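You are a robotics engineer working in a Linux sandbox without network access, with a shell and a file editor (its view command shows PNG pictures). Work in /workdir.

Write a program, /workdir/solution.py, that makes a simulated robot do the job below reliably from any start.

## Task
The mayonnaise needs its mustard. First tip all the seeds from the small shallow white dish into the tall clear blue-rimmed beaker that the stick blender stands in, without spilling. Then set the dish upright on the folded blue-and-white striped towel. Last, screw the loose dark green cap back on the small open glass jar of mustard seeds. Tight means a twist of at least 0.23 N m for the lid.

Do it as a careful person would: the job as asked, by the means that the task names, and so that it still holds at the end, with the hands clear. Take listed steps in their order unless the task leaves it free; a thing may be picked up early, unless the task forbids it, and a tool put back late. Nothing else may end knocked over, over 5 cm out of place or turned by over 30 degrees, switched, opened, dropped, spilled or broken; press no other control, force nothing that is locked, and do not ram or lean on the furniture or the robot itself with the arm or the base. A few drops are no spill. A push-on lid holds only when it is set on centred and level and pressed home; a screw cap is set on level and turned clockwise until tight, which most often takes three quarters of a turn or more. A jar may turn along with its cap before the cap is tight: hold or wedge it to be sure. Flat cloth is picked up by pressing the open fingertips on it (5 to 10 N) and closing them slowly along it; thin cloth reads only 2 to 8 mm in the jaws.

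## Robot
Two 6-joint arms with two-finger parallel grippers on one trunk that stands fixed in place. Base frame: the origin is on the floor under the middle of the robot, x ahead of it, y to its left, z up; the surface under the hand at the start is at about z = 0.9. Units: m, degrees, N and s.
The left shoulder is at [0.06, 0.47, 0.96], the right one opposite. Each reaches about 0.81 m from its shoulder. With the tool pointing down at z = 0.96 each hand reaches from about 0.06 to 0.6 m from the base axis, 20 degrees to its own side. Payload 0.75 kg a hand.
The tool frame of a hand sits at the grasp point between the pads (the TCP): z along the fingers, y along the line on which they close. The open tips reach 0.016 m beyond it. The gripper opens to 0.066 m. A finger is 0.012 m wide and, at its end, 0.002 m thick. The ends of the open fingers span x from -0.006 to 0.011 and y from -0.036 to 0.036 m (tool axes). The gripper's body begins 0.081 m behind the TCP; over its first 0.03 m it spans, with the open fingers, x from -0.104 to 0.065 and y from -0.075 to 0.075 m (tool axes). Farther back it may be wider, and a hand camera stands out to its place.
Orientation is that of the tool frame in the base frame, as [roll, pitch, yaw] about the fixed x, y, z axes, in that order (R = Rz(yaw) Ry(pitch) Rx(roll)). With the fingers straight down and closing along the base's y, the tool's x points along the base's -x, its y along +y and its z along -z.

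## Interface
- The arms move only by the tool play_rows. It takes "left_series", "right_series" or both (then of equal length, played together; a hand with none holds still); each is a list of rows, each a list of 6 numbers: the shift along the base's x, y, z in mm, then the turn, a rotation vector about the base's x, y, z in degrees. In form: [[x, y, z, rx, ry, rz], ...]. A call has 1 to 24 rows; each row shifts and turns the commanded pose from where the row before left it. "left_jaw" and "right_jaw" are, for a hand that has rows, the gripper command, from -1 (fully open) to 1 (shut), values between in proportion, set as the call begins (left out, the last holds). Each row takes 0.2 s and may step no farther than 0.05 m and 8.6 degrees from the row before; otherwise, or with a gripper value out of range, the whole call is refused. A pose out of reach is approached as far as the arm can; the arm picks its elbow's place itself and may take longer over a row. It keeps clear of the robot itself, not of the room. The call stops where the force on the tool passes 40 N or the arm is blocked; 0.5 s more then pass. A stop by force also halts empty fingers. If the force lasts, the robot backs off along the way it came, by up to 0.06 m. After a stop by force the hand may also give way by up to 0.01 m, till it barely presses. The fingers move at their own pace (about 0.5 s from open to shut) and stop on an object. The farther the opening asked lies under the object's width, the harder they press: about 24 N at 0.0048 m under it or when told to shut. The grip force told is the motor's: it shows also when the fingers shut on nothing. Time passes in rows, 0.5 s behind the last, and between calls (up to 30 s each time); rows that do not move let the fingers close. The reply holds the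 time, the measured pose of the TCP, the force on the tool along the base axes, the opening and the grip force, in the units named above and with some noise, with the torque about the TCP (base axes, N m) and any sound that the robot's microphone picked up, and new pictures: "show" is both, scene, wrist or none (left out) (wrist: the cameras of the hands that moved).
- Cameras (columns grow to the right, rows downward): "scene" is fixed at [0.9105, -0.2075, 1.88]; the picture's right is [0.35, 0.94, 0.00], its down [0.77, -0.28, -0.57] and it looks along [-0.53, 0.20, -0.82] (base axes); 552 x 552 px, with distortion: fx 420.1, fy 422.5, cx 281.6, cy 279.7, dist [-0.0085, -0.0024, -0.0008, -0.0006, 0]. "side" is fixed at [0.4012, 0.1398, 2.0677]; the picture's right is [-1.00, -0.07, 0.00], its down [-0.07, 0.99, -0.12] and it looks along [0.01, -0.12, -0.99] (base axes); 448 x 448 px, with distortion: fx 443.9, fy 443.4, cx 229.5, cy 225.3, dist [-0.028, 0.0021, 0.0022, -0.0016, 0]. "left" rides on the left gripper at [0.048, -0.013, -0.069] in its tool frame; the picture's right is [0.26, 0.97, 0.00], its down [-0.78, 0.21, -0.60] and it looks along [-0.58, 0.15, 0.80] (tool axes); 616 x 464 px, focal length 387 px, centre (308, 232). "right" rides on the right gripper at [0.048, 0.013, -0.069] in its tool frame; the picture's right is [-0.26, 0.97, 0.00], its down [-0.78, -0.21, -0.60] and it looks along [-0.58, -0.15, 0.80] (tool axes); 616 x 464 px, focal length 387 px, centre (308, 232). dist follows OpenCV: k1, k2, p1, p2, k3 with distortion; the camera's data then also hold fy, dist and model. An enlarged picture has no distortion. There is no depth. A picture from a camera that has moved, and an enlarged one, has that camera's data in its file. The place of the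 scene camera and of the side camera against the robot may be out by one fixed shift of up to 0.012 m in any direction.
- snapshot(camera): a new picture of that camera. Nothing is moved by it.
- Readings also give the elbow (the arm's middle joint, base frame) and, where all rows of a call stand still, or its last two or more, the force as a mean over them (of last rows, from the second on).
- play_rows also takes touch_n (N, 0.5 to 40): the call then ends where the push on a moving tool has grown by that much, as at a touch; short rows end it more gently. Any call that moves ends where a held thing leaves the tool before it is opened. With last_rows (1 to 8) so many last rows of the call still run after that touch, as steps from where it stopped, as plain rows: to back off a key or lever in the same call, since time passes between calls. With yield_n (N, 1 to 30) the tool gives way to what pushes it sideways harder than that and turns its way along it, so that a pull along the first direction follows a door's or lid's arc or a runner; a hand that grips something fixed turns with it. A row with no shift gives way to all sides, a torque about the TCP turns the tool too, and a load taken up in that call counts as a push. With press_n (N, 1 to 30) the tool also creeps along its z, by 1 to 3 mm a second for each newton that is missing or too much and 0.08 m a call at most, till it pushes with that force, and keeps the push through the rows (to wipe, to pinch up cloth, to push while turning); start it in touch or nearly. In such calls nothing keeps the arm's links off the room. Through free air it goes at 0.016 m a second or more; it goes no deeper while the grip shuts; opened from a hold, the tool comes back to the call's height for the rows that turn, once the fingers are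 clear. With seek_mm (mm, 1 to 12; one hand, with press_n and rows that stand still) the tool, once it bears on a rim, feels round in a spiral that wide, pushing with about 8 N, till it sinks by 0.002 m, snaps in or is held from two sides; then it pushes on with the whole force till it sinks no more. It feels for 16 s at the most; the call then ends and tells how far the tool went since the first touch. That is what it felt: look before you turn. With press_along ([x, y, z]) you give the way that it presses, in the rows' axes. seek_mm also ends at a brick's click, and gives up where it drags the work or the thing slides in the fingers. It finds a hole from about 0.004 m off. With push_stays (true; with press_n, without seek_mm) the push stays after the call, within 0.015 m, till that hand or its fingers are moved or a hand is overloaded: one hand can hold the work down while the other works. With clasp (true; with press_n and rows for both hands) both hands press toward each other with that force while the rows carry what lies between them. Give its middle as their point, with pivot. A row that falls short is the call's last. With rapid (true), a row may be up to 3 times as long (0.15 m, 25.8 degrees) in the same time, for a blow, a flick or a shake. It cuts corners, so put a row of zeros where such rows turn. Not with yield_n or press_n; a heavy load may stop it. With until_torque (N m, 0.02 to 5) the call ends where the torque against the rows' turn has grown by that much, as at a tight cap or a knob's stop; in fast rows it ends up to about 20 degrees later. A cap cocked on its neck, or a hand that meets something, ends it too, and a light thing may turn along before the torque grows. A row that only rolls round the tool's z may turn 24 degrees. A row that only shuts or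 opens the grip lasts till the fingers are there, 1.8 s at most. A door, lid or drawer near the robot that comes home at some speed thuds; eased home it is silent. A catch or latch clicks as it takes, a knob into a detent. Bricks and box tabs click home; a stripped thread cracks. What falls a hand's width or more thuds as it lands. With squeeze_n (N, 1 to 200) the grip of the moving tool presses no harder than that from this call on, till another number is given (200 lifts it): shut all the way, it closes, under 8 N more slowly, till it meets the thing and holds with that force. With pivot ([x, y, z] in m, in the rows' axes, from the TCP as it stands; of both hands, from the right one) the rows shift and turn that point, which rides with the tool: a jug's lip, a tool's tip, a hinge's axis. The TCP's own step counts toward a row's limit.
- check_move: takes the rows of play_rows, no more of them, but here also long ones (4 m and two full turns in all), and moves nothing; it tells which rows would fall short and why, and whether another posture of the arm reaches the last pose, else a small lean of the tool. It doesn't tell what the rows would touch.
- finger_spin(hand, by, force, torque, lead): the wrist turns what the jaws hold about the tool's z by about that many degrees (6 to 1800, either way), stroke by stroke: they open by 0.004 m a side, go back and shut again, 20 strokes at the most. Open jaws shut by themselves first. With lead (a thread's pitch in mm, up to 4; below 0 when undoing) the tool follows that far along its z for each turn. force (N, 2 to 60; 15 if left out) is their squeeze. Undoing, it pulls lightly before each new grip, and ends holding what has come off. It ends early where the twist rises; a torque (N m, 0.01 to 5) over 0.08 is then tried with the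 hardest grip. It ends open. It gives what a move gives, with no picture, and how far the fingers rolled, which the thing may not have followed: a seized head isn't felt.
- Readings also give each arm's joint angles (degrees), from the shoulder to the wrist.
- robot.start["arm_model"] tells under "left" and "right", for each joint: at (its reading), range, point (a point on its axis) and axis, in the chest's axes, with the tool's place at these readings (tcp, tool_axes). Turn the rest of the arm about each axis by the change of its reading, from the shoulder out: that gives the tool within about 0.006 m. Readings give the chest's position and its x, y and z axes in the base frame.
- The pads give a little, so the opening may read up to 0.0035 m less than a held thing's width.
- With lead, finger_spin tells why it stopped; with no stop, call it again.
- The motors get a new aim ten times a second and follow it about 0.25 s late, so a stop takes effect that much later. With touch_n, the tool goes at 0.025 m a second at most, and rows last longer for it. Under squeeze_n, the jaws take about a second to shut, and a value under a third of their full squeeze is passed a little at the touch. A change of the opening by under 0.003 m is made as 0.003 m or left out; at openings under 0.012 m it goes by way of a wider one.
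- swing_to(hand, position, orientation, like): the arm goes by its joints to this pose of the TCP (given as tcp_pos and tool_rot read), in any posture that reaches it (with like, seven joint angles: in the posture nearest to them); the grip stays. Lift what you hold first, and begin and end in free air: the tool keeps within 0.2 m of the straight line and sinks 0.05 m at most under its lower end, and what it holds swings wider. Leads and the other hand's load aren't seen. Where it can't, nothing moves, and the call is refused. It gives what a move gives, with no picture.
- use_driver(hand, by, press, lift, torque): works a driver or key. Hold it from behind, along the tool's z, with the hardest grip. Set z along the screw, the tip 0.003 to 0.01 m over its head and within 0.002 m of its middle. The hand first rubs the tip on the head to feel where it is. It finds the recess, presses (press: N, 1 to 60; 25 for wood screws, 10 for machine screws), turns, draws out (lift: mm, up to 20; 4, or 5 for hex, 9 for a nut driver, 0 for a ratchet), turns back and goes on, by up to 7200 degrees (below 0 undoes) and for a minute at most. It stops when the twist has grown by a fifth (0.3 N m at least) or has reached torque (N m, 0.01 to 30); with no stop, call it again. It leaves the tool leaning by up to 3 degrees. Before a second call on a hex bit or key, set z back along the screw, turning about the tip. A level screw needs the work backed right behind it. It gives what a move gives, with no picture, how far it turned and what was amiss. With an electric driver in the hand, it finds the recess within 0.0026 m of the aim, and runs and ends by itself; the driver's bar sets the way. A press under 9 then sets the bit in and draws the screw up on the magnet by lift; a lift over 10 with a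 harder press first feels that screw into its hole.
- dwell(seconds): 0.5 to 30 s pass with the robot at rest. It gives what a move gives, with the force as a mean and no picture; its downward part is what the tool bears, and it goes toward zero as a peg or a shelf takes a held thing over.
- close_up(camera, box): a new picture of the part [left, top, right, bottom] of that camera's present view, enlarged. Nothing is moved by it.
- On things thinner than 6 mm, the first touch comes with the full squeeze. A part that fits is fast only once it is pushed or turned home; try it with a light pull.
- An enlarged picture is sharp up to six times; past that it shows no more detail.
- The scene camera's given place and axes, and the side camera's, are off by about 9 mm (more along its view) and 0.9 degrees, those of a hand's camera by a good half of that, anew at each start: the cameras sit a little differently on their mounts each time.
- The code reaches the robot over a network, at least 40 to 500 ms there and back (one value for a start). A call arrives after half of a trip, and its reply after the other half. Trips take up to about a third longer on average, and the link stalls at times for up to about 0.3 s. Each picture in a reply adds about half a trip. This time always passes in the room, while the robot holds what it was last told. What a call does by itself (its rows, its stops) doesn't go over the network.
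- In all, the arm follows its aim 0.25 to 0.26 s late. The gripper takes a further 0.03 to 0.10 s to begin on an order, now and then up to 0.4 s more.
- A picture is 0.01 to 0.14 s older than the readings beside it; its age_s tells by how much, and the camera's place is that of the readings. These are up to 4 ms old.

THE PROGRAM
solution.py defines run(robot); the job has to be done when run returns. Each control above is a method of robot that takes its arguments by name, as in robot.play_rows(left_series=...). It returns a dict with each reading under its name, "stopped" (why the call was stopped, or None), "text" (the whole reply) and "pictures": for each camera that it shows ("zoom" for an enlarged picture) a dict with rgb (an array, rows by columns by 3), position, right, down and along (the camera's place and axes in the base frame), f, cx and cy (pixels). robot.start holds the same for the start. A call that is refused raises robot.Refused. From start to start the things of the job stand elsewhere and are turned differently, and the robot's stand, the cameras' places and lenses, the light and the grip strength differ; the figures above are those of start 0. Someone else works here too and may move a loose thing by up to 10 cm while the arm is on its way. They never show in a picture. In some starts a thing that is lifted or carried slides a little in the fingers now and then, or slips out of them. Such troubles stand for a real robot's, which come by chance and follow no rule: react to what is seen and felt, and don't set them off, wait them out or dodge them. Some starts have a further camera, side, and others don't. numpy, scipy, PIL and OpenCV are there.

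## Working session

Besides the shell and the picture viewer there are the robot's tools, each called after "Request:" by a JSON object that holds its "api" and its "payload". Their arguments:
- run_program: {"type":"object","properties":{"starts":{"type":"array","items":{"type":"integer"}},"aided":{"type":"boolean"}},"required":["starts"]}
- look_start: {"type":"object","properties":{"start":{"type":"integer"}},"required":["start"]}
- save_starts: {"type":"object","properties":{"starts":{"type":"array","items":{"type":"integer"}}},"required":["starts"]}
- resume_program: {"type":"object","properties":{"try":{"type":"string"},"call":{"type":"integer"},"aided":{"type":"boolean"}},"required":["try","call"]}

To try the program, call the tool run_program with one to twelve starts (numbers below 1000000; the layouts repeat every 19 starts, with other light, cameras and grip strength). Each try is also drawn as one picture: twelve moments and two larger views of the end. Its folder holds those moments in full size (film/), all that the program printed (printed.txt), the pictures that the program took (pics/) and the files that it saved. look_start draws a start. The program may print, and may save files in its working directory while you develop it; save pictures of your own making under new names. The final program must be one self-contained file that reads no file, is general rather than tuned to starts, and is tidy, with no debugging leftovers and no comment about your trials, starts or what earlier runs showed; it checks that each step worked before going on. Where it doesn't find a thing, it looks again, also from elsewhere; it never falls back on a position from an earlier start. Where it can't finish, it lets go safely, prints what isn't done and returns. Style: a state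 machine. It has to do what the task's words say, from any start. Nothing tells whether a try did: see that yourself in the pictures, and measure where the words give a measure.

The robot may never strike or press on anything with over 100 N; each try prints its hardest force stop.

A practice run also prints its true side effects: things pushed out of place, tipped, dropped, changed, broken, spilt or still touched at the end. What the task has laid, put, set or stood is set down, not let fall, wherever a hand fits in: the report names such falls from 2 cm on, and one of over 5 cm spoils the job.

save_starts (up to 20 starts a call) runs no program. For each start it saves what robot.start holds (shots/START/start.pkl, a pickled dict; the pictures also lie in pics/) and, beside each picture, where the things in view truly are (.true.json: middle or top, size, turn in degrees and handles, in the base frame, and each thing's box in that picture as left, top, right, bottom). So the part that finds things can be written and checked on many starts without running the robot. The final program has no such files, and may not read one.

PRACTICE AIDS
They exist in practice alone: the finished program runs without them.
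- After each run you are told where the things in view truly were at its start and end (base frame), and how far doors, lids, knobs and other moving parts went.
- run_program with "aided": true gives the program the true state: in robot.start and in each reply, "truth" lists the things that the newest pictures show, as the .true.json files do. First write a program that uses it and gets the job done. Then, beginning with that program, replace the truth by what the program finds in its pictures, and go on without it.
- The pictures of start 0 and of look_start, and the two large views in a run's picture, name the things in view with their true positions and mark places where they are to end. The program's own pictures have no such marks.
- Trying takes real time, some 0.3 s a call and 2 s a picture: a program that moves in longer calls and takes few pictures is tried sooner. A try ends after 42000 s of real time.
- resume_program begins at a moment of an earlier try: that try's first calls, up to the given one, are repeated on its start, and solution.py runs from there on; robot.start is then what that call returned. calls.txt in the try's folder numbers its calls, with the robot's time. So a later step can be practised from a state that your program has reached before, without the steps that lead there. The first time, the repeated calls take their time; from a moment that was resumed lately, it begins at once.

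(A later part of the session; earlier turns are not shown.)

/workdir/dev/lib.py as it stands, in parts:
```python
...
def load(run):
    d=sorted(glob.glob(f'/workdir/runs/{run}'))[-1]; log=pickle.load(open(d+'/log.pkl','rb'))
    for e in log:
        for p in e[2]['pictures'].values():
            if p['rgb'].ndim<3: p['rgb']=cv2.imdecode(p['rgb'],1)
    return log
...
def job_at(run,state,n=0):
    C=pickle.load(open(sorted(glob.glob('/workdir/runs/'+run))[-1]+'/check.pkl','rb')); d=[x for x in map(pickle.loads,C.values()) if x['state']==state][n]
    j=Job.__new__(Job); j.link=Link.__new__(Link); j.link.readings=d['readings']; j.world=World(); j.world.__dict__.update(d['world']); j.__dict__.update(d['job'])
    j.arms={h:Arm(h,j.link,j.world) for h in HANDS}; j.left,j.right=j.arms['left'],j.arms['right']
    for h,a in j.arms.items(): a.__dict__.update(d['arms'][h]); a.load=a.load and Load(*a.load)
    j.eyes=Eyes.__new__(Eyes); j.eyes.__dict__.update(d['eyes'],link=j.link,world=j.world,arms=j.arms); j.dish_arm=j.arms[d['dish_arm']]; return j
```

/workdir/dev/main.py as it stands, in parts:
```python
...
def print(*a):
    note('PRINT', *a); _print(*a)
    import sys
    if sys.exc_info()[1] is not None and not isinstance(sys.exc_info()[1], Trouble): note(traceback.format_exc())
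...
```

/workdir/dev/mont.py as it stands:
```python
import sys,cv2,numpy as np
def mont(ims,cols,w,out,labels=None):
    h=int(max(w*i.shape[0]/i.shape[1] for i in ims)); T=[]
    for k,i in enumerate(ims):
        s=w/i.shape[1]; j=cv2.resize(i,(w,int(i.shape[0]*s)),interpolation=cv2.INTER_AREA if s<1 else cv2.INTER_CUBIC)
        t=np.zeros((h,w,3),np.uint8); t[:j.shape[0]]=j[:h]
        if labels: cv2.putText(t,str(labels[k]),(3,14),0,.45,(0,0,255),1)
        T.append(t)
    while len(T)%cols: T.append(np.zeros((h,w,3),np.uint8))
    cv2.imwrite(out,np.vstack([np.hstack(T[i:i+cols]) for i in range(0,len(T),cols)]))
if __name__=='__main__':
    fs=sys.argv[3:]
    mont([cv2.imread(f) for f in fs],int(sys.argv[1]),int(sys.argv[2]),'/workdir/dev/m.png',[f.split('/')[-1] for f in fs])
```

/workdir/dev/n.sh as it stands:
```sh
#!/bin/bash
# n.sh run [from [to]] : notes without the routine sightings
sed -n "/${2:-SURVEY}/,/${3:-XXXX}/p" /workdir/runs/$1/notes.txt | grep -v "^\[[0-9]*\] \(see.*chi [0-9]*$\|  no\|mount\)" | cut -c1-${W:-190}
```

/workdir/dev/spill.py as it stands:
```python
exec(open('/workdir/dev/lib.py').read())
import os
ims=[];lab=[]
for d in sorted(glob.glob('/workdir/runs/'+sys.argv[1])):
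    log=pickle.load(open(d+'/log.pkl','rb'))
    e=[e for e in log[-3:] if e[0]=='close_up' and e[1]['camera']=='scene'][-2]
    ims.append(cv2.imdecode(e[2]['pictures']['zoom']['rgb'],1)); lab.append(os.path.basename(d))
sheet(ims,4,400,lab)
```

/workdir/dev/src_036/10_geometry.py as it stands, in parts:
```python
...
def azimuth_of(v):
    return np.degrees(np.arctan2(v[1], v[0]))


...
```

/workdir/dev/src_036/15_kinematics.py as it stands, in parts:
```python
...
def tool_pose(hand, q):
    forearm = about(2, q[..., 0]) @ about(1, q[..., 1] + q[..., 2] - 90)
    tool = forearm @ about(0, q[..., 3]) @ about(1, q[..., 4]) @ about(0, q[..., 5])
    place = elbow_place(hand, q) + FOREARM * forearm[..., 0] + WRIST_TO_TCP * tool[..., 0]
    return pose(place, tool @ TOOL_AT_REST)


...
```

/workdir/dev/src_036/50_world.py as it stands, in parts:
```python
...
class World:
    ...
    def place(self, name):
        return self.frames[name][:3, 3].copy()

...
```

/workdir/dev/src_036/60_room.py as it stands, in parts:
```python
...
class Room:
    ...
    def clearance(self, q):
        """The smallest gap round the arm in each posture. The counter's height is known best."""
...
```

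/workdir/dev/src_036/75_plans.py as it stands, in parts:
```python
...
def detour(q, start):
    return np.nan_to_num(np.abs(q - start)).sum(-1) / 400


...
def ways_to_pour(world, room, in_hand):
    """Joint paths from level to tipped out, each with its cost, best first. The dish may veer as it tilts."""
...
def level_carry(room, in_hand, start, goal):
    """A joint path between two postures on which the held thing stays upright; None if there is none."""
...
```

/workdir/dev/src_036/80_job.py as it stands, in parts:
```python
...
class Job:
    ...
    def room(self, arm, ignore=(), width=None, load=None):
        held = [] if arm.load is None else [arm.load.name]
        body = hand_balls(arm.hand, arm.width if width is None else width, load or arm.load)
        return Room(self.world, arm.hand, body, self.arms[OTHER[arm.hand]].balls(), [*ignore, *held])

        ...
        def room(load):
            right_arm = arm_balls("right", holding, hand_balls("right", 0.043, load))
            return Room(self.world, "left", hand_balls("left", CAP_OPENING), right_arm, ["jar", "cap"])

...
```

```bash
cd /workdir && cat dev/lib.py dev/trace.py dev/main.py dev/spill.py | head -150; dev/n.sh 036_start78 CARRY_DISH CHECK_DISH | cut -c1-220 | head -60
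```

```text
import glob,sys,pickle,json
sys.path.insert(0,'/workdir/dev')
for _f in sorted(glob.glob('/workdir/src/*.py')): exec(compile(open(_f).read(),_f,'exec'))
from mont import mont
np.set_printoptions(precision=4,suppress=True,linewidth=200)
def rpose(r,h): return pose(r[h+'_tcp_pos'],Rotation.from_euler('xyz',r[h+'_tool_rot'],degrees=True).as_matrix())
def truth(s):
    T={}
    for f in glob.glob(f'/workdir/shots/{s%19}/pics/*.true.json'):
        for t in json.load(open(f))['things']: T[t['name']]=t
    return {k:np.array(T[n]['centre'][:2]+[.9]) for k,n in NAMES.items()}
NAMES=dict(dish='dish of mustard seeds',jar='mustard seed jar',cap='lid',beaker='blending beaker',towel='folded tea towel')
def hand_view(r,h,mount,key=None):
    t=rpose(r,h); v=View(r['pictures'][key or h],h); v.frame=t@mount; hide_fingers(v,h,t,r[h+'_width']); v.rgb=r['pictures'][key or h]['rgb']; return v
def mount_of(log,h):
    r=log[0][2]; nom=inverse(rpose(r,h))@View(r['pictures'][h]).given
    sh=[(View(r['pictures'][h]),r[h+'_width']) for t,k,r in log if t in('start','width','home','over') and h in r['pictures'] and r[h+'_width']>.045]
    return camera_mount(h,nom,sh)
def draw(v,rgb,shape,frame,size=None):
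    pts,n,e=shape.outline(v,frame); u=v.project(apply(frame,pts)); c=(u.min(0)+u.max(0))/2; q=max(np.ptp(u,axis=0))*.6; k=(size or 300)/2/q
    M=np.array([[k,0,-(c[0]-q)*k],[0,k,-(c[1]-q)*k]]); im=cv2.warpAffine(rgb[...,::-1].copy(),M,(size or 300,)*2,flags=cv2.INTER_CUBIC)
    for p,ee in zip(u[::2]*k+M[:,2],e[::2]): cv2.circle(im,(int(p[0]*16),int(p[1]*16)),14,(0,0,255) if ee<2 else (0,255,0),-1,cv2.LINE_AA,4)
    return im
def load(run):
    d=sorted(glob.glob(f'/workdir/runs/{run}'))[-1]; log=pickle.load(open(d+'/log.pkl','rb'))
    for e in log:
        for p in e[2]['pictures'].values():
            if p['rgb'].ndim<3: p['rgb']=cv2.imdecode(p['rgb'],1)
    return log
def sheet(ims,cols,width,labels=None):
    out=[]
    H=int(width*max(i.shape[0]/i.shape[1] for i in ims))+1
    for k,i in enumerate(ims):
        i=cv2.resize(np.ascontiguousarray(i[...,::-1]),(width,int(width*i.shape[0]/i.shape[1])),interpolation=cv2.INTER_AREA); i=np.pad(i,((0,H-i.shape[0]),(0,0),(0,0)))
        if labels: cv2.putText(i,str(labels[k]),(3,14),0,.5,(0,0,255),1,cv2.LINE_AA)
        out.append(i)
    while len(out)%cols: out.append(out[0]*0)
    cv2.imwrite('/workdir/dev/m.png',np.vstack([np.hstack(out[i:i+cols]) for i in range(0,len(out),cols)]))
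def pics(log,idx): return [list(log[i][2]['pictures'].values())[0]['rgb'] for i in idx]
def overlay(log,i,k=-1,mask=True):
    e=log[i]; p=list(e[2]['pictures'].values())[0]; im=p['rgb'].copy()
    if 'fits' not in e[3]: return im
    n,vf,g,a,fr,m,s=e[3]['fits'][k]; v=View(p); v.frame=vf
    if mask:
        free=cv2.imdecode(e[3]['free'],0); im[cv2.Canny(free,50,100)>0]=(0,255,255)
    pts,_,ed=SHAPES[n].outline(v,fr)
    for u,ee in zip(v.project(apply(fr,pts))[::2],ed[::2]): cv2.circle(im,tuple(np.clip(u,-999,9999).astype(int).tolist()),2,(255,0,0) if ee<2 else (0,200,0),-1)
    return im
def logged_view(log,i,k=0):
    e=log[i]; c,p=list(e[2]['pictures'].items())[0]; v=View(p,e[1].get('camera')); v.frame=e[3]['fits'][k][1]; v.free=cv2.imdecode(e[3]['free'],0).astype(np.float32)/255; v.rgb=p['rgb']; return v,e[3]['fits'][k][2]
def job_at(run,state,n=0):
    C=pickle.load(open(sorted(glob.glob('/workdir/runs/'+run))[-1]+'/check.pkl','rb')); d=[x for x in map(pickle.loads,C.values()) if x['state']==state][n]
    j=Job.__new__(Job); j.link=Link.__new__(Link); j.link.readings=d['readings']; j.world=World(); j.world.__dict__.update(d['world']); j.__dict__.update(d['job'])
    j.arms={h:Arm(h,j.link,j.world) for h in HANDS}; j.left,j.right=j.arms['left'],j.arms['right']
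    for h,a in j.arms.items(): a.__dict__.update(d['arms'][h]); a.load=a.load and Load(*a.load)
    j.eyes=Eyes.__new__(Eyes); j.eyes.__dict__.update(d['eyes'],link=j.link,world=j.world,arms=j.arms); j.dish_arm=j.arms[d['dish_arm']]; return j

# ---- development tracing (not part of the final program) ----
import pickle, time, traceback
np.set_printoptions(precision=4, suppress=True, linewidth=200)
NAMES = dict(dish='dish of mustard seeds', jar='mustard seed jar', cap='lid', beaker='blending beaker', towel='folded tea towel')
def wrapped(a): return (a + 180.0) % 360.0 - 180.0
LOG, TRUE, NOTES = [], {}, []
def note(*a):
    NOTES.append(f'[{len(LOG)-1}] ' + ' '.join(f'{x:.3f}' if isinstance(x, (float, np.floating)) else str(x) for x in a))
def _truth(r):
    t = r.get('truth')
    if t:
        if isinstance(t, dict):
            t = t.get('things') or [x for v in t.values() for x in (v['things'] if isinstance(v, dict) else v)]
        for x in t:
            for k, n in NAMES.items():
                if x['name'] == n: TRUE[k] = x
_init = Link.__init__
def _i(self, robot):
    _init(self, robot); LOG.append(['start', {}, robot.start, {}]); _truth(robot.start)
Link.__init__ = _i
_call = Link.call
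def _c(self, control, **k):
    r = _call(self, control, **k); LOG.append([control, k, r, {}]); _truth(r)
    if r.get('stopped'): note('STOPPED', control, r['stopped'])
    for line in r['text'].split('\n'):
        if 'sound' in line or 'heard' in line: note('SOUND', line)
    return r
Link.call = _c
def finish():
    for e in LOG:
        e[2] = dict(e[2]); e[2]['pictures'] = {c: dict(p, rgb=cv2.imencode('.png', np.asarray(p['rgb']))[1]) for c, p in (e[2].get('pictures') or {}).items()}
    pickle.dump(LOG, open('log.pkl', 'wb')); open('notes.txt', 'w').write('\n'.join(NOTES) + '\n')

def _fmt(n):
    t = TRUE.get(n)
    return f"{t['centre']} yaw {t['yaw']:.0f} tilt {t.get('tilt')}" if t else ''
def _wrap(cls, name, before=None, after=None):
    f = getattr(cls, name)
    def g(self, *a, **k):
        if before: before(self, *a, **k)
        r = f(self, *a, **k)
        if after: after(self, r, *a, **k)
        return r
    setattr(cls, name, g)
for _s in State:
    if hasattr(Job, _s.name.lower()): _wrap(Job, _s.name.lower(), lambda self, _n=_s.name: (note('=====', _n, 't', self.link.readings['clock']), _checkpoint(self, _n)))
FITS = []
CHECK = {}
def _checkpoint(job, name):
    d = dict(state=name, world=job.world.__dict__, true=TRUE, readings={k: v for k, v in job.link.readings.items() if k not in ('pictures', 'truth')},
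             arms={h: {k: (tuple(v) if isinstance(v, tuple) else v) for k, v in a.__dict__.items() if k not in ('link', 'world')} for h, a in job.arms.items()},
             job={k: v for k, v in job.__dict__.items() if not isinstance(v, (Link, World, Arm, Eyes)) and k != 'arms'}, dish_arm=job.dish_arm.hand,
             eyes={k: v for k, v in job.eyes.__dict__.items() if k not in ('link', 'world', 'arms', 'fixed')}, cams=list(job.eyes.fixed))
    CHECK[len(LOG) - 1] = pickle.dumps(d)
def _restore(robot, blob):
    d = pickle.loads(blob)
    class R:
        Refused = robot.Refused
        def __getattr__(s, k): return getattr(robot, k)
    r = R(); r.start = dict(d['readings'], pictures={c: robot.snapshot(camera=c)['pictures'][c] for c in d['cams'] + ['left']})
    r.start['pictures']['right'] = r.start['pictures']['left']
    job = Job(r); job.world.__dict__.update(d['world']); job.__dict__.update(d['job']); job.eyes.__dict__.update(d['eyes']); TRUE.update(d['true'])
    for h, a in job.arms.items():
        a.__dict__.update(d['arms'][h]); a.load = a.load and Load(*a.load)
    job.dish_arm = job.arms[d['dish_arm']]; job.first = State[d['state']]
    note('RESUMED; extra calls', len(d['cams']) + 1)
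    return job
BLOB = None
_fitted, _towel_fit = fitted, towel_fit
def fitted(view, shape, guess, *a):
    f = _fitted(view, shape, guess, *a); FITS.append(f)
    LOG[-1][3].setdefault('fits', []).append(([n for n, s in SHAPES.items() if s is shape][0], view.frame.copy(), guess, a, f.frame, f.match, f.shown)); LOG[-1][3]['free'] = cv2.imencode('.png', (view.free * 255).astype(np.uint8))[1]
    return f
_fih = fitted_in_hand
def fitted_in_hand(view, shape, guess, *a):
    f = _fih(view, shape, guess, *a); FITS.append(f)
    LOG[-1][3].setdefault('fits', []).append(([n for n, s in SHAPES.items() if s is shape][0], view.frame.copy(), guess, a, f.frame, f.match, f.shown)); LOG[-1][3]['free'] = cv2.imencode('.png', (view.free * 255).astype(np.uint8))[1]
    return f
def towel_fit(view, guess):
    f = _towel_fit(view, guess); FITS.append(f); return f
_STACK = []; _CHI = [0]
def _t_before(self, name, view, fit, moved):
    _CHI[0] = f"chi {self._surprise(self._loosened(name) if moved else self.doubt, *self._sighting(name, view, fit)):.0f}" + (' MOVED' if moved and name in self.frames else '')
_wrap(World, 'take_in', _t_before)
def _s_after(self, r, name, view, guess, doubt):
    f = FITS[_STACK.pop()]; t = TRUE.get(name)
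    p = self.world.place(name) if r else f.place
    note('see' if r else '  no', name, view.camera, f'm{f.match:.2f} s{f.shown:.2f} c{colour_share(view, name, f.frame):.2f}', ((p[:2] - t['centre'][:2]) * 1e3).round(1) if t else p.round(3), _CHI[0]); _CHI[0] = ''
_wrap(Eyes, 'sighted', lambda *a: _STACK.append(len(FITS)), _s_after)
def _l_after(self, r, arm, view=None):
    f = FITS[-1]; n = arm.load.name; w = arm.tool @ arm.load.frame
    note('held', n, f'm{f.match:.2f} s{f.shown:.2f} w{arm.width*1e3:.1f} F{arm.reading("grip_force"):.0f}', f'tip {tipping_of(arm.load):.0f}' if n == 'dish' else (arm.load.frame[:3, 3] * 1e3).round(1), apply(w, SHAPES[n].height / 2 * UP).round(3), f'tilt {angle_between(w[:3, 2], UP):.0f} |', _fmt(n))
_wrap(Eyes, 'load_seen', None, _l_after)
[51] ===== CARRY_DISH t 69.900
[55] held dish m0.87 s0.72 w9.7 F14 tip 4 [0.456 0.112 1.108] tilt 3 | 
[57] held dish m0.90 s0.66 w9.7 F15 tip 9 [0.563 0.239 1.106] tilt 7 | 
[60] ===== CARRY_DISH t 79.700
[64] held dish m0.89 s0.71 w9.7 F14 tip 4 [0.556 0.246 1.095] tilt 7 | 
[67] ===== CARRY_DISH t 87.300
[71] held dish m0.77 s0.72 w9.7 F14 tip 4 [0.591 0.35  1.087] tilt 1 | 
[74] ===== POUR t 93.800
[76] held dish m0.79 s0.71 w9.7 F15 tip 5 [0.64  0.331 1.099] tilt 51 | 
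[80] held dish m0.87 s0.72 w9.5 F14 tip 3 [0.595 0.351 1.088] tilt 2 | 
[81] seeds left 0.000
[81] ===== SET_DISH t 115.500
[82] held dish m0.86 s0.72 w9.5 F14 tip 4 [0.593 0.352 1.089] tilt 2 | 
[88] PRINT SET_DISH: something is in the way of the left hand
[88] ===== RECOVER t 130.900
[90] held dish m0.93 s0.72 w9.5 F14 tip 5 [ 0.402 -0.124  0.97 ] tilt 2 | 
[92] held dish m0.86 s0.71 w9.5 F14 tip 5 [0.408 0.42  0.955] tilt 2 | 
[100] ===== PINCH_DISH t 159.100
[106] line up dish
[116] held dish m0.97 s0.62 w10.8 F11 tip 5 [0.401 0.413 0.938] tilt 6 | 
[116] ===== SET_DISH t 187.300
[117] held dish m0.98 s0.63 w10.8 F11 tip 6 [0.401 0.413 0.938] tilt 6 | 
[122] windup left 15
[123] held dish m0.95 s0.64 w10.8 F12 tip 6 [ 0.405 -0.13   0.974] tilt 1 | 
[129] ===== CHECK_DISH t 212.200
```

```bash
cd /workdir && cat src/60_room.py src/50_world.py
```

```text
# --------------------------------------------------------------------------------------
# Clearance. Bodies are sets of balls, each a row of x, y, z and radius.
# --------------------------------------------------------------------------------------

# A finger in tool axes, with y counted outward from the jaw's face.
FINGER_BALLS = np.array([(4, 3, 11, 6), (3, 5, -3, 10), (1, 10, -23, 16), (0, 16, -46, 22), (0, 16, -66, 23)]) / 1000
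PALM_BALLS = np.array([(x, y, -101, 22) for x in (-15, 15) for y in (-55, -20, 20, 55)]
                      + [(x, y, z, 15) for x, z in ((-96, -111), (-78, -119)) for y in (-10, 10)]
                      + [(-50, 0, -130, 24), (0, 0, -140, 35), (0, 0, -190, 38)]) / 1000
CAMERA_BALL = {"left": (0.052, -0.014, -0.075, 0.016), "right": (0.052, 0.014, -0.075, 0.016)}
CLUTTER_HEIGHT = 0.12

# A held thing, with its pose in the tool frame as last seen and as it was taken.
Load = collections.namedtuple("Load", "name frame taken", defaults=[None])


def balls(centres, radius):
    return np.concatenate([centres, np.broadcast_to(radius, centres.shape[:-1])[..., None]], -1)


LOAD_BALLS = {"dish": np.vstack([balls(ring(0.035, 0.022, 16), 0.009), balls(ring(0.02, 0.009, 8), 0.01)]),
              "jar": balls(np.outer([0.022, 0.05, 0.082], UP), 0.023),
              "cap": balls(ring(0.01, 0.009, 6), 0.01)}


def hand_balls(hand, width, load=None):
    """The hand with what it holds, in tool axes."""
    finger = FINGER_BALLS + [0, width / 2, 0, 0]
    parts = [finger, finger * [1, -1, 1, 1], PALM_BALLS, CAMERA_BALL[hand]]
    if load is not None:
        parts.append(balls(apply(load.frame, LOAD_BALLS[load.name][:, :3]), LOAD_BALLS[load.name][:, 3]))
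    return np.vstack(parts)


def arm_balls(hand, q, body):
    """The hand's body and the forearm, for each posture."""
    tool, elbow = tool_pose(hand, q), elbow_place(hand, q)[..., None, :]
    centres = body[:, :3] @ tool[..., :3, :3].swapaxes(-1, -2) + tool[..., None, :3, 3]
    wrist = tool[..., None, :3, 3] - WRIST_TO_TCP * tool[..., None, :3, 2]
    forearm = elbow + np.linspace(0, 0.85, 7)[:, None] * (wrist - elbow)
    return np.concatenate([balls(centres, body[:, 3]), balls(forearm, 0.04)], -2)


class Room:
    """What one arm has to keep clear of. Behind the things of the job the counter counts as crowded."""

    def __init__(self, world, hand, body, other_arm, ignore=()):
        self.hand, self.body, self.floor, self.back = hand, body, world.counter_z, world.free_depth
        standing = {name: (*world.place(name)[:2], *FOOTPRINT[name]) for name in world.frames}
        self.posts = np.array([post for name, post in standing.items() if name not in ignore]).reshape(-1, 4)
        self.balls = other_arm
        if "beaker" in standing:
            self.balls = np.vstack([other_arm, balls(*blender_spheres(world.place("beaker"), world.blender_azimuth))])

    def clearance(self, q):
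        """The smallest gap round the arm in each posture. The counter's height is known best."""
        mine = arm_balls(self.hand, q, self.body)
        height = mine[..., 2] - self.floor
        gaps = np.minimum(height + 0.008, self._gap(self.back - mine[..., 0], height - CLUTTER_HEIGHT))
        for x, y, radius, top in self.posts:
            gaps = np.minimum(gaps, self._gap(np.hypot(mine[..., 0] - x, mine[..., 1] - y) - radius, height - top))
        for ball in self.balls:
            gaps = np.minimum(gaps, norm(mine[..., :3] - ball[:3]) - ball[3])
        return (gaps - mine[..., 3]).min(-1)

    def cost(self, q, least=0.006):
        """Strain and nearness for each posture; infinite where it is out of reach or too near."""
        cost = strain(q)
        reached = np.isfinite(cost)
        gap = self.clearance(q[reached])
        cost[reached] += np.where(gap > least, 4 * np.exp((least - gap) / 0.008), np.inf)
        return cost

    def route(self, start, goal):
        """A way through free air by the joints, raised as far as needed; None if there is none."""
        ends = self.clearance(np.array([start, goal]))
        best, best_gap = None, -0.012
        for rise, fall in sorted(itertools.product((0, 7, 14, 24, 36), repeat=2), key=sum):
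            over = [start - rise * LOWER, goal - fall * LOWER]
            path = np.vstack([joint_line(a, b) for a, b in zip([start] + over, over + [goal]) if np.any(a != b)]
                             or [goal])
            tips = tool_pose(self.hand, path)[:, :3, 3]
            along = np.r_[0, np.cumsum(norm(np.diff(tips, axis=0)))]
            wanted = np.minimum(np.minimum(ends[0] + 0.15 * along, ends[1] + 0.15 * (along[-1] - along)), 0.035)
            gap = (self.clearance(path) - wanted).min()
            if gap > -0.003:
                return path
            if gap > best_gap:
                best, best_gap = path, gap
        return best

    @staticmethod
    def _gap(beside, above):
        return np.hypot(np.maximum(beside, 0), np.maximum(above, 0)) + np.minimum(np.maximum(beside, above), 0)


# --------------------------------------------------------------------------------------
# What is known: one Kalman filter over the joints' and cameras' errors and the things' places
# --------------------------------------------------------------------------------------

THINGS = ("dish", "jar", "cap", "beaker", "towel")
# The radius and the height that each thing takes up.
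FOOTPRINT = {"dish": (0.043, 0.03), "jar": (0.022, 0.104), "cap": (0.02, 0.018), "beaker": (0.056, 0.155),
             "towel": (0.1, TOWEL_HEIGHT)}
TILT_DOUBT = {"dish": 1.0, "jar": 0.5, "cap": 2.0, "beaker": 0.8, "towel": 30.0}
POSTURE_DOUBT = np.array([0.05, 0.1, 0.1, 0.3, 0.3, 0.3])


class World:
    def __init__(self):
        camera = [0.008] * 3 + [0.55] * 3
        joints = [0.8, 0.4, 0.4, 3.0, 2.0, 3.2]
        blocks = {"left": joints, "right": joints, "scene": camera, "side": camera, "counter": [0.004]}
        blocks.update({name: [1.0, 1.0] for name in THINGS})
        ends = np.cumsum([len(doubts) for doubts in blocks.values()])
        self.part = {key: slice(end - len(blocks[key]), end) for key, end in zip(blocks, ends)}
        self.state = np.zeros(ends[-1])
        self.doubt = np.diag(np.concatenate(list(blocks.values())) ** 2)
        self.mount, self.last_posture = {}, {}
        self.frames, self.poured = {}, False
        self.front = self.free_depth = 0.0
        self.leans = np.arange(-180.0, 180.0, 4.0)
        self.lean_votes = np.zeros(len(self.leans))
        for hand in HANDS:
            # However the joints err, the fingertips lie within some millimetres of their reading.
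            working = pose(SHOULDER[hand] + 0.5 * X, pointing(0, 90))
            slopes = tool_slopes(hand, postures(hand, working)[0])[:3] / 0.004
            block = self.part[hand]
            self.doubt[block, block] = np.linalg.inv(np.linalg.inv(self.doubt[block, block]) + slopes.T @ slopes)

    @property
    def counter_z(self):
        return COUNTER_Z + self.state[self.part["counter"]][0]

    @property
    def blender_azimuth(self):
        return self.leans[gaussian_filter1d(self.lean_votes, 2, mode="wrap").argmax()]

    def place(self, name):
        return self.frames[name][:3, 3].copy()

    def support(self, name, place):
        """How far above the counter the thing stands at that place."""
        if name == "towel" or "towel" not in self.frames:
            return 0.0
        return TOWEL_HEIGHT * (norm((place - self.place("towel"))[:2]) < TOWEL_SIDE / 2)

    def gaps_round(self, name, places):
        """How much bare counter would be left round the thing at each of these places."""
        gaps = [places[..., 0] - self.front - 0.015, self.free_depth - 0.025 - places[..., 0]]
        gaps += [norm((places - self.place(other))[..., :2]) - FOOTPRINT[other][0]
                 for other in self.frames if other != name]
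        return np.min(gaps, axis=0) - FOOTPRINT[name][0]

    def joint_errors(self, hand):
        return self.state[self.part[hand]]

    def camera_frame(self, view, state=None):
        errors = (self.state if state is None else state)[self.part[view.camera]]
        if view.camera in HANDS:
            return tool_pose(view.camera, view.joints_read + errors) @ self.mount[view.camera]
        return nudged(view.given, errors)

    def set_moved(self, name, frame):
        self.frames[name] = frame
        self.doubt = self._loosened(name)

    def change_posture(self, hand, joints_read):
        """An arm errs a little differently in each posture."""
        travel = min(np.abs(joints_read - self.last_posture.get(hand, joints_read)).max() / 60, 2)
        self.doubt[self.part[hand], self.part[hand]] += np.diag(POSTURE_DOUBT ** 2) * travel
        self.last_posture[hand] = joints_read

    def seems_moved(self, name, view, fit):
        sighting = self._sighting(name, view, fit)
        return self._surprise(self.doubt, *sighting) > self._surprise(self._loosened(name), *sighting) + 11

    def take_in(self, name, view, fit, moved):
        """Learn from a sighting of a thing that stands upright; False if it can't be that."""
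        doubt = self._loosened(name) if moved else self.doubt
        miss, slopes, noise = self._sighting(name, view, fit)
        surprise = self._surprise(doubt, miss, slopes, noise)
        if surprise > 45:
            return False
        gain = doubt @ slopes.T @ np.linalg.inv(slopes @ doubt @ slopes.T + noise * max(1, surprise / 10))
        self.state = self.state - gain @ miss
        doubt = doubt - gain @ slopes @ doubt
        self.doubt = (doubt + doubt.T) / 2
        view.frame = self.camera_frame(view)
        self.frames[name] = pose(np.r_[self.state[self.part[name]], self.counter_z + self.support(name, fit.place)])
        if name != "beaker":
            self.free_depth = max(self.free_depth, self.place(name)[0] + 0.09)
        return True

    def _sighting(self, name, view, fit):
        """How the sighting differs from what is known, how that depends on the state, and its noise."""
        seen, raised = inverse(view.frame) @ fit.frame, self.support(name, fit.place)

        def misses(state):
            frame = self.camera_frame(view, state) @ seen
            foot = np.r_[state[self.part[name]], COUNTER_Z + raised + state[self.part["counter"]]]
            return np.r_[frame[:3, 3] - foot, np.degrees([-frame[1, 2], frame[0, 2]])]

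        miss = misses(self.state)
        slopes = np.column_stack([(misses(self.state + d) - miss) * 1e4 for d in 1e-4 * np.eye(len(self.state))])
        return miss, slopes, self._noise(name, view, fit, raised)

    @staticmethod
    def _surprise(doubt, miss, slopes, noise):
        return miss @ np.linalg.solve(slopes @ doubt @ slopes.T + noise, miss)

    def _loosened(self, name):
        doubt = self.doubt.copy()
        doubt[self.part[name], self.part[name]] += np.eye(2)
        return doubt

    @staticmethod
    def _noise(name, view, fit, raised):
        vague = np.diag(np.array([0.2, 0.2, 0.2, 30, 30, 1]) ** -2.0)
        noise = np.linalg.inv(fit.information + vague)[:5, :5]
        height = PATCHES[name][0]
        sight = fit.place + height * UP - view.frame[:3, 3]
        wobble = 0.2 if view.camera in HANDS else 0.03
        tilt = TILT_DOUBT[name] + 3 * (raised > 0)
        sources = [np.r_[0.01 * sight / max(fit.shown, 0.2) ** 2, 0, 0], np.r_[0, 0, 0.003 * (raised > 0), 0, 0]]
        for axis in np.eye(3):
            sources += [np.r_[0.0007 * axis, 0, 0],
                        wobble * np.r_[np.radians(np.cross(axis, sight)), axis[:2]],
                        tilt * np.r_[np.radians(np.cross(axis, -height * UP)), axis[:2]]]
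        return noise + np.array(sources).T @ np.array(sources)
```

```bash
cd /workdir && cat > dev/t40.py <<'EOF'
exec(open('dev/lib.py').read())
import os
for d in sorted(glob.glob('runs/02[19]_*')+glob.glob('runs/03[36]_*')):
    run=os.path.basename(d)
    C=[pickle.loads(x)['state'] for x in pickle.load(open(d+'/check.pkl','rb')).values()]
    n=-1
    for k,s in enumerate(C):
        if s!='CARRY_DISH': continue
        n+=1
        if C[k-1] not in('CARRY_DISH','POUR'): continue
        try: j=job_at(run,'CARRY_DISH',n)
        except Exception as e: print(run,e); continue
        arm=j.left; room=j.room(arm)
        print(run,n,C[k-1],'gap now',room.clearance(arm.joints).round(4))
        for c,t in ways_to_pour(j.world,room,arm.load.frame):
            p=level_carry(room,arm.load.frame,arm.joints,t[0])
            print('   %.2f'%c,(tool_pose('left',t[0])@arm.load.frame)[:3,3].round(3),'mingap %.4f'%room.clearance(t).min(),'detour %.2f'%detour(t[0],arm.joints), None if p is None else room.clearance(p).min().round(4))
            if p is not None and '78' not in run: break
EOF
python dev/t40.py 2>&1 | tail -60
```

```text
029_start54 1 CARRY_DISH gap now 0.0325
   2.67 [0.58  0.189 1.084] mingap 0.0172 detour 0.13 0.028
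029_start54 2 CARRY_DISH gap now 0.0397
   2.37 [0.559 0.196 1.084] mingap 0.0190 detour 0.13 0.0311
029_start54 3 CARRY_DISH gap now 0.0185
   2.69 [0.579 0.189 1.072] mingap 0.0138 detour 0.13 0.016
036_start76 1 CARRY_DISH gap now 0.0412
   2.09 [0.571 0.189 1.084] mingap 0.0230 detour 0.05 0.0285
036_start76 2 CARRY_DISH gap now 0.0253
   2.28 [0.559 0.195 1.084] mingap 0.0190 detour 0.04 0.0313
036_start78 1 CARRY_DISH gap now 0.0349
   2.06 [0.549 0.249 1.085] mingap 0.0230 detour 0.26 0.0354
   2.16 [0.581 0.237 1.085] mingap 0.0230 detour 0.11 0.028
   2.16 [0.568 0.239 1.085] mingap 0.0214 detour 0.12 0.0291
   2.19 [0.549 0.249 1.085] mingap 0.0201 detour 0.18 0.0346
   2.22 [0.568 0.239 1.085] mingap 0.0210 detour 0.07 0.0291
   2.23 [0.568 0.239 1.085] mingap 0.0212 detour 0.09 0.0291
   2.24 [0.556 0.244 1.085] mingap 0.0195 detour 0.09 0.0321
   2.27 [0.556 0.244 1.085] mingap 0.0193 detour 0.17 0.0328
036_start78 2 CARRY_DISH gap now 0.0303
   4.56 [0.592 0.35  1.073] mingap 0.0093 detour 0.09 0.0195
   5.00 [0.605 0.346 1.073] mingap 0.0104 detour 0.19 0.0166
   5.24 [0.559 0.258 1.085] mingap 0.0069 detour 0.08 0.0299
   5.26 [0.571 0.253 1.085] mingap 0.0067 detour 0.37 0.0281
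   5.26 [0.559 0.258 1.085] mingap 0.0067 detour 0.12 0.0298
   5.29 [0.559 0.258 1.085] mingap 0.0064 detour 0.24 0.0302
   5.37 [0.571 0.253 1.085] mingap 0.0066 detour 0.10 0.028
   5.39 [0.559 0.258 1.085] mingap 0.0072 detour 0.32 0.0301
036_start79 1 CARRY_DISH gap now 0.0349
   2.14 [0.573 0.235 1.083] mingap 0.0230 detour 0.28 0.0291
```

```bash
cd /workdir && cat > dev/t41.py <<'EOF'
exec(open('dev/lib.py').read())
import os
for d in sorted(glob.glob('runs/02[19]_*')+glob.glob('runs/03[36]_*')):
    run=os.path.basename(d)
    C=[pickle.loads(x) for x in pickle.load(open(d+'/check.pkl','rb')).values()]
    out=[]
    for c in C[1:]:
        w=World(); w.__dict__.update(c['world']); a=int(w.blender_azimuth)
        if not out or out[-1][1]!=a: out.append((c['state'],a))
    s=int(run.split('start')[1]); T={}
    for f in glob.glob(f'/workdir/shots/{s%19}/pics/*.true.json'):
        for t in json.load(open(f))['things']: T[t['name']]=t
    b=[t for n,t in T.items() if 'blender' in n][0]; 
    print(run,out,'true %.0f'%azimuth_of(np.array(b['centre'])-T['blending beaker']['centre']))
for n in range(3):
    j=job_at('036_start78','CARRY_DISH',n); print(j.world.place('beaker'),j.left.load.frame[:3,3],Rotation.from_matrix(j.left.load.frame[:3,:3]).as_rotvec(True))
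EOF
python dev/t41.py 2>&1 | tail -50; cat src/70_eyes.py
```

```text
Traceback (most recent call last):
  File "/workdir/dev/t41.py", line 13, in <module>
    b=[t for n,t in T.items() if 'blender' in n][0];
      ~~~~~~~~~~~~~~~~~~~~~~~~~~~~~~~~~~~~~~~~~~^^^
IndexError: list index out of range
# --------------------------------------------------------------------------------------
# Looking
# --------------------------------------------------------------------------------------

LEAST_COLOUR = {"dish": 0.3, "jar": 0.25, "cap": 0.5, "beaker": 0.15, "towel": 0.0}
LEAST_MATCH = {"dish": 0.85, "jar": 0.7, "cap": 0.8, "beaker": 0.65, "towel": 0.8}
PLAY = {"dish": (0.002, 3.0), "cap": (0.001, 1.5)}    # how far a held thing may sit and lean toward a finger


class Eyes:
    def __init__(self, link, world, arms):
        self.link, self.world, self.arms = link, world, arms
        views = {camera: View(picture, camera) for camera, picture in link.readings["pictures"].items()}
        self.fixed = {camera: views[camera] for camera in ("scene", "side") if camera in views}
        self.nominal = {hand: inverse(arms[hand].tool_read) @ views[hand].given for hand in HANDS}
        world.front = max(counter_front(view) for view in self.fixed.values())

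    def calibrate(self, arm):
        shots = []
        for opening in (0.05, FULL_OPENING):
            arm.set_jaws(opening, show="wrist")
            shots.append((View(self.link.readings["pictures"][arm.hand]), arm.width))
        self.world.mount[arm.hand] = camera_mount(arm.hand, self.nominal[arm.hand], shots)

    def view(self, camera, box=None, hide_arms=True):
        """A new picture, with the camera where it truly is and the robot masked out."""
        if box is None:
            view = View(self.link.call("snapshot", camera=camera)["pictures"][camera], camera)
        else:
            view = View(self.link.call("close_up", camera=camera, box=box)["pictures"]["zoom"], camera)
        if camera in HANDS:
            tool_read = view.given @ inverse(self.nominal[camera])
            view.joints_read = joints_near(camera, self.arms[camera].joints_read, tool_read)
            self.world.change_posture(camera, view.joints_read)
        view.frame = self.world.camera_frame(view)
        for hand, arm in self.arms.items():
            if hand == camera:
                hide_fingers(view, hand, self.tool_of(view), arm.width)
            elif hide_arms:
                view.hide_balls(arm.balls())
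        return view

    def tool_of(self, view):
        return view.frame @ inverse(self.world.mount[view.camera])

    def enlarged(self, camera, point, radius):
        """The part of a fixed camera's view round that point; None if it lies outside."""
        whole = self.fixed[camera]
        whole.frame = self.world.camera_frame(whole)
        middle = whole.project(point)
        if np.any(middle < 5) or np.any(middle > whole.size - 5):
            return None
        half = int(np.clip(radius * whole.scale_at(point), whole.size[0] / 12, whole.size[1] / 3))
        middle = np.clip(middle.astype(int), half, whole.size - half)
        return self.view(camera, np.r_[middle - half, middle + half].tolist())

    def sighted(self, name, view, guess, doubt):
        """Whether the view shows the thing standing near the guess. The world learns from it."""
        world, known = self.world, name in self.world.frames
        if name == "towel":
            fit = towel_fit(view, guess)
        else:
            fit = fitted(view, SHAPES[name], pose([*guess[:2], world.counter_z + world.support(name, guess)]), doubt)
        if known and norm(fit.place - world.place(name)) < (doubt + 0.003 if view.camera in HANDS else 0.015):
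            alike = fit.match > 0.6 and fit.shown > 0.3
        else:
            coloured = known and name == "dish" or colour_share(view, name, fit.frame) >= LEAST_COLOUR[name]
            alike = fit.match > LEAST_MATCH[name] - 0.08 * known and fit.shown > 0.5 and coloured
        if not alike:
            return False
        moved = not known or world.seems_moved(name, view, fit)
        if moved and known and view.camera in HANDS:
            # The arm may err instead; a fixed camera can tell.
            moved = not self.spot(name)
        if not world.take_in(name, view, fit, moved):
            return False
        if name == "beaker":
            world.lean_votes += blender_votes(view, world.place(name), world.leans)
        return True

    def guesses(self, name, view):
        """Where to look for the thing: where it was last, then where its colours or its outline show."""
        places = likely_places(view, name, self.world.counter_z, 5)
        if name not in self.world.frames:
            return places
        last = self.world.place(name)
        if name == "dish" and view.camera in self.fixed:
            places.insert(0, foot_at_height(view, fitted(view, SHAPES[name], pose(last), 0.12, 1.0), 0.02, last[2]))
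        farthest = 0.6 if name == "cap" else 0.2
        return [last] + [place for place in places if 0.015 < norm(place - last) < farthest]

    def spot(self, name, cameras=1):
        """Look for the thing with the fixed cameras, until so many of them have seen it."""
        seen = 0
        for camera in self.fixed:
            whole = self.view(camera)
            for guess in self.guesses(name, whole)[:1 if seen else None]:
                radius, height = FOOTPRINT[name]
                view = whole if name == "towel" else self.enlarged(camera, guess + 0.7 * height * UP, 0.06 + radius)
                if view is not None and self.sighted(name, view, guess, 0.035):
                    seen += 1
                    break
            if seen == cameras:
                break
        return seen > 0

    def glance(self, arm, name, doubt=0.025):
        """Look for the thing with the hand's camera, from where the hand is."""
        view = self.view(arm.hand)
        if arm.load is not None and arm.load.name != name:
            view.hide_hull(SHAPES[arm.load.name].body(self.tool_of(view) @ arm.load.frame))
        return any(self.sighted(name, view, guess, doubt) for guess in self.guesses(name, view))

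    def load_seen(self, arm):
        """Find anew how the held thing sits in the fingers, if it shows there."""
        view, name = self.view(arm.hand, hide_arms=False), arm.load.name
        tool = self.tool_of(view)
        taken, pinch = tool @ arm.load.taken, tool @ pose(FINGERTIP)
        fit = fitted_in_hand(view, SHAPES[name], taken, pinch, *PLAY[name])
        frame = fit.frame if fit.match > 0.4 and fit.shown > 0.1 else tool @ arm.load.frame
        if name == "dish":
            # The dish may also have tipped. If it has prised the fingers apart, it has tipped far.
            for tipping in (5, 62, 45) if arm.width > WALL_WIDTH[1] else (5,):
                guess = turned_about(taken @ pose(-0.003 * UP), pinch[:3, 3], turn(tipping * taken[:3, 1]))
                other = fitted(view, SHAPES[name], guess, 0.012, 8.0)
                if other.match > max(fit.match + 0.05, 0.66):
                    fit, frame = other, other.frame
            if arm.width > WALL_WIDTH[1] and tilt_of(inverse(taken) @ frame) < MOST_TIPPING:
                frame = guess
        arm.load = arm.load._replace(frame=inverse(tool) @ frame)

    def seeds_left(self, arm):
        view = self.view(arm.hand, hide_arms=False)
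        return seed_count(view, self.tool_of(view) @ arm.load.frame)

    def jar_in_hand(self, lifted=False):
        """Find anew how the jar sits in the right hand; the view that shows it, None if it isn't clear."""
        view, arm = self.view("right", hide_arms=False), self.arms["right"]
        tool = self.tool_of(view)

        def merit(fit):
            """The jar may sit at any depth in the fingers but hardly to one side, nor lower unless it was lifted."""
            off = apply(inverse(tool) @ fit.frame, JAR_GRIP_HEIGHT * UP) - apply(arm.load.taken, JAR_GRIP_HEIGHT * UP)
            return fit.match - np.abs(off) @ [0 if lifted else 6, 15, 0]

        guesses = [(tool @ arm.load.frame, 0.006), (tool @ arm.load.taken, 0.014)]
        guesses += [(shifted(tool @ arm.load.taken, -0.007 * slid * UP), 0.006) for slid in range(4 if lifted else 1)]
        best = max((fitted(view, SHAPES["jar"], guess, doubt, 3.0) for guess, doubt in guesses), key=merit)
        if best.match < 0.6:
            return None
        arm.load = arm.load._replace(frame=inverse(tool) @ best.frame)
        return view

    def cap_beside_neck(self, height):
        """How far the cap, at that height on the held jar, is off its neck; None if the right hand can't see."""
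        view = self.jar_in_hand()
        if view is None:
            return None
        jar = self.tool_of(view) @ self.arms["right"].load.frame
        view.hide_hull(apply(jar, SHAPES["jar"].parts[1][0]), 3)
        offset, clearness = mouth_offset(view, apply(jar, height * UP))
        return offset if clearness > 0.34 + 20 * norm(offset) and np.abs(offset).max() < 0.0065 else None

    def cap_near(self, guess):
        """The cap's pose close to the guess, seen from the left hand; None if it doesn't show there."""
        view = self.view("left", hide_arms=False)
        fit = best_of(fitted(view, SHAPES["cap"], guess, 0.01, lean) for lean in (3.5, 8.0))
        return fit.frame if fit.match > 0.6 and colour_share(view, "cap", fit.frame) > 0.4 else None

    def jar_below(self, views):
        """Where the jar stands, by its neck in these views from above; None if that doesn't show clearly."""
        fits = {view: fitted(view, SHAPES["jar"], self.world.frames["jar"], 0.012, 0.2) for view in views}
        fits = {view: fit for view, fit in fits.items() if fit.match > 0.6 and fit.shown > 0.3}
        if not fits:
            return None
        z = self.world.counter_z
        z = np.clip(np.median([fit.place[2] for fit in fits.values()]), z - 0.0025, z + 0.0005)
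        places = {fit: foot_at_height(view, fit, 0.09, z) for view, fit in fits.items()}
        best = places[best_of(places)]
        return np.median([place for place in places.values() if norm(place - best) < 0.002], axis=0)
```

```bash
cd /workdir && python - <<'EOF'
import json,glob
T={}
for f in glob.glob('/workdir/shots/2/pics/*.true.json'):
    for t in json.load(open(f))['things']: T[t['name']]=t
for n,t in T.items(): print(n,t.get('centre'),t.get('size'))
EOF
sed -i "s/b=\[t for n,t in T.items() if 'blender' in n\]\[0\]; //; s/,'true %.0f'%azimuth_of(np.array(b\['centre'\])-T\['blending beaker'\]\['centre'\])//" dev/t41.py; python dev/t41.py 2>&1 | tail -50
```

```text
dish of mustard seeds [0.464, 0.113, 0.915] [0.085, 0.083, 0.03]
blending beaker [0.643, 0.278, 0.977] [0.118, 0.118, 0.154]
folded tea towel [0.41, -0.136, 0.908] [0.158, 0.164, 0.017]
mustard seed jar [0.338, 0.052, 0.95] [0.043, 0.043, 0.1]
lid [0.42, 0.25, 0.909] [0.039, 0.039, 0.018]
top drawer [0.479, 0.365, 0.78] None
blender turbo key [0.695, 0.296, 1.203] None
blender shaft [0.67, 0.287, 1.0] [0.058, 0.057, 0.175]
blender on key [0.701, 0.298, 1.227] None
pestle [0.63, -0.62, 0.919] [0.151, 0.039, 0.039]
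stick blender [0.719, 0.304, 1.171] [0.054, 0.073, 0.182]
021_start39 [('PINCH_DISH', 20)]
021_start40 [('PINCH_DISH', 16)]
021_start41 [('PINCH_DISH', 12), ('POUR', -20)]
021_start42 [('PINCH_DISH', 20)]
021_start43 [('PINCH_DISH', 16), ('POUR', 20)]
021_start44 [('PINCH_DISH', 16)]
021_start45 [('PINCH_DISH', 16), ('POUR', 8)]
021_start46 [('PINCH_DISH', 20), ('POUR', -32)]
021_start47 [('PINCH_DISH', 16), ('POUR', 8)]
021_start48 [('PINCH_DISH', 20)]
029_start49 [('PINCH_DISH', 16), ('POUR', 20)]
029_start50 [('PINCH_DISH', 16)]
029_start51 [('PINCH_DISH', 20), ('POUR', 24)]
029_start52 [('PINCH_DISH', 16)]
029_start53 [('PINCH_DISH', 24)]
029_start54 [('PINCH_DISH', 16)]
029_start55 [('PINCH_DISH', 20)]
029_start56 [('PINCH_DISH', 20)]
029_start57 [('PINCH_DISH', 16)]
029_start58 [('PINCH_DISH', 16), ('POUR', 20)]
033_start59 [('PINCH_DISH', 16), ('POUR', 20)]
033_start60 [('PINCH_DISH', 12)]
033_start61 [('PINCH_DISH', 20), ('POUR', 24)]
033_start62 [('PINCH_DISH', 20), ('POUR', 16)]
033_start63 [('PINCH_DISH', 16)]
033_start64 [('PINCH_DISH', 16), ('POUR', 20)]
033_start65 [('PINCH_DISH', 32), ('RECOVER', 36)]
033_start66 [('PINCH_DISH', 16), ('POUR', 20)]
033_start67 [('PINCH_DISH', 20)]
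033_start68 [('PINCH_DISH', 20)]
036_start69 [('PINCH_DISH', 12), ('POUR', 16)]
036_start70 [('PINCH_DISH', 20)]
036_start71 [('PINCH_DISH', 32), ('POUR', 40)]
036_start72 [('PINCH_DISH', 16)]
036_start73 [('PINCH_DISH', 20)]
036_start74 [('PINCH_DISH', 16), ('POUR', 12)]
036_start75 [('PINCH_DISH', 16), ('POUR', -16)]
036_start76 [('PINCH_DISH', 20), ('CARRY_DISH', 16)]
036_start77 [('PINCH_DISH', 20), ('POUR', 36)]
036_start78 [('PINCH_DISH', 20), ('CARRY_DISH', 16), ('CARRY_DISH', -36)]
036_start79 [('PINCH_DISH', 20)]
036_start80 [('PINCH_DISH', 16), ('POUR', -8)]
[0.6423 0.2714 0.9013] [-0.0183 -0.0286  0.0342] [-104.0177  123.2673  -56.5335]
[0.645  0.2755 0.9007] [-0.0155 -0.0261  0.0272] [-106.7815  125.8866  -63.9069]
[0.645  0.2754 0.9007] [-0.018  -0.028   0.0359] [-105.8755  124.7232  -55.9403]
```

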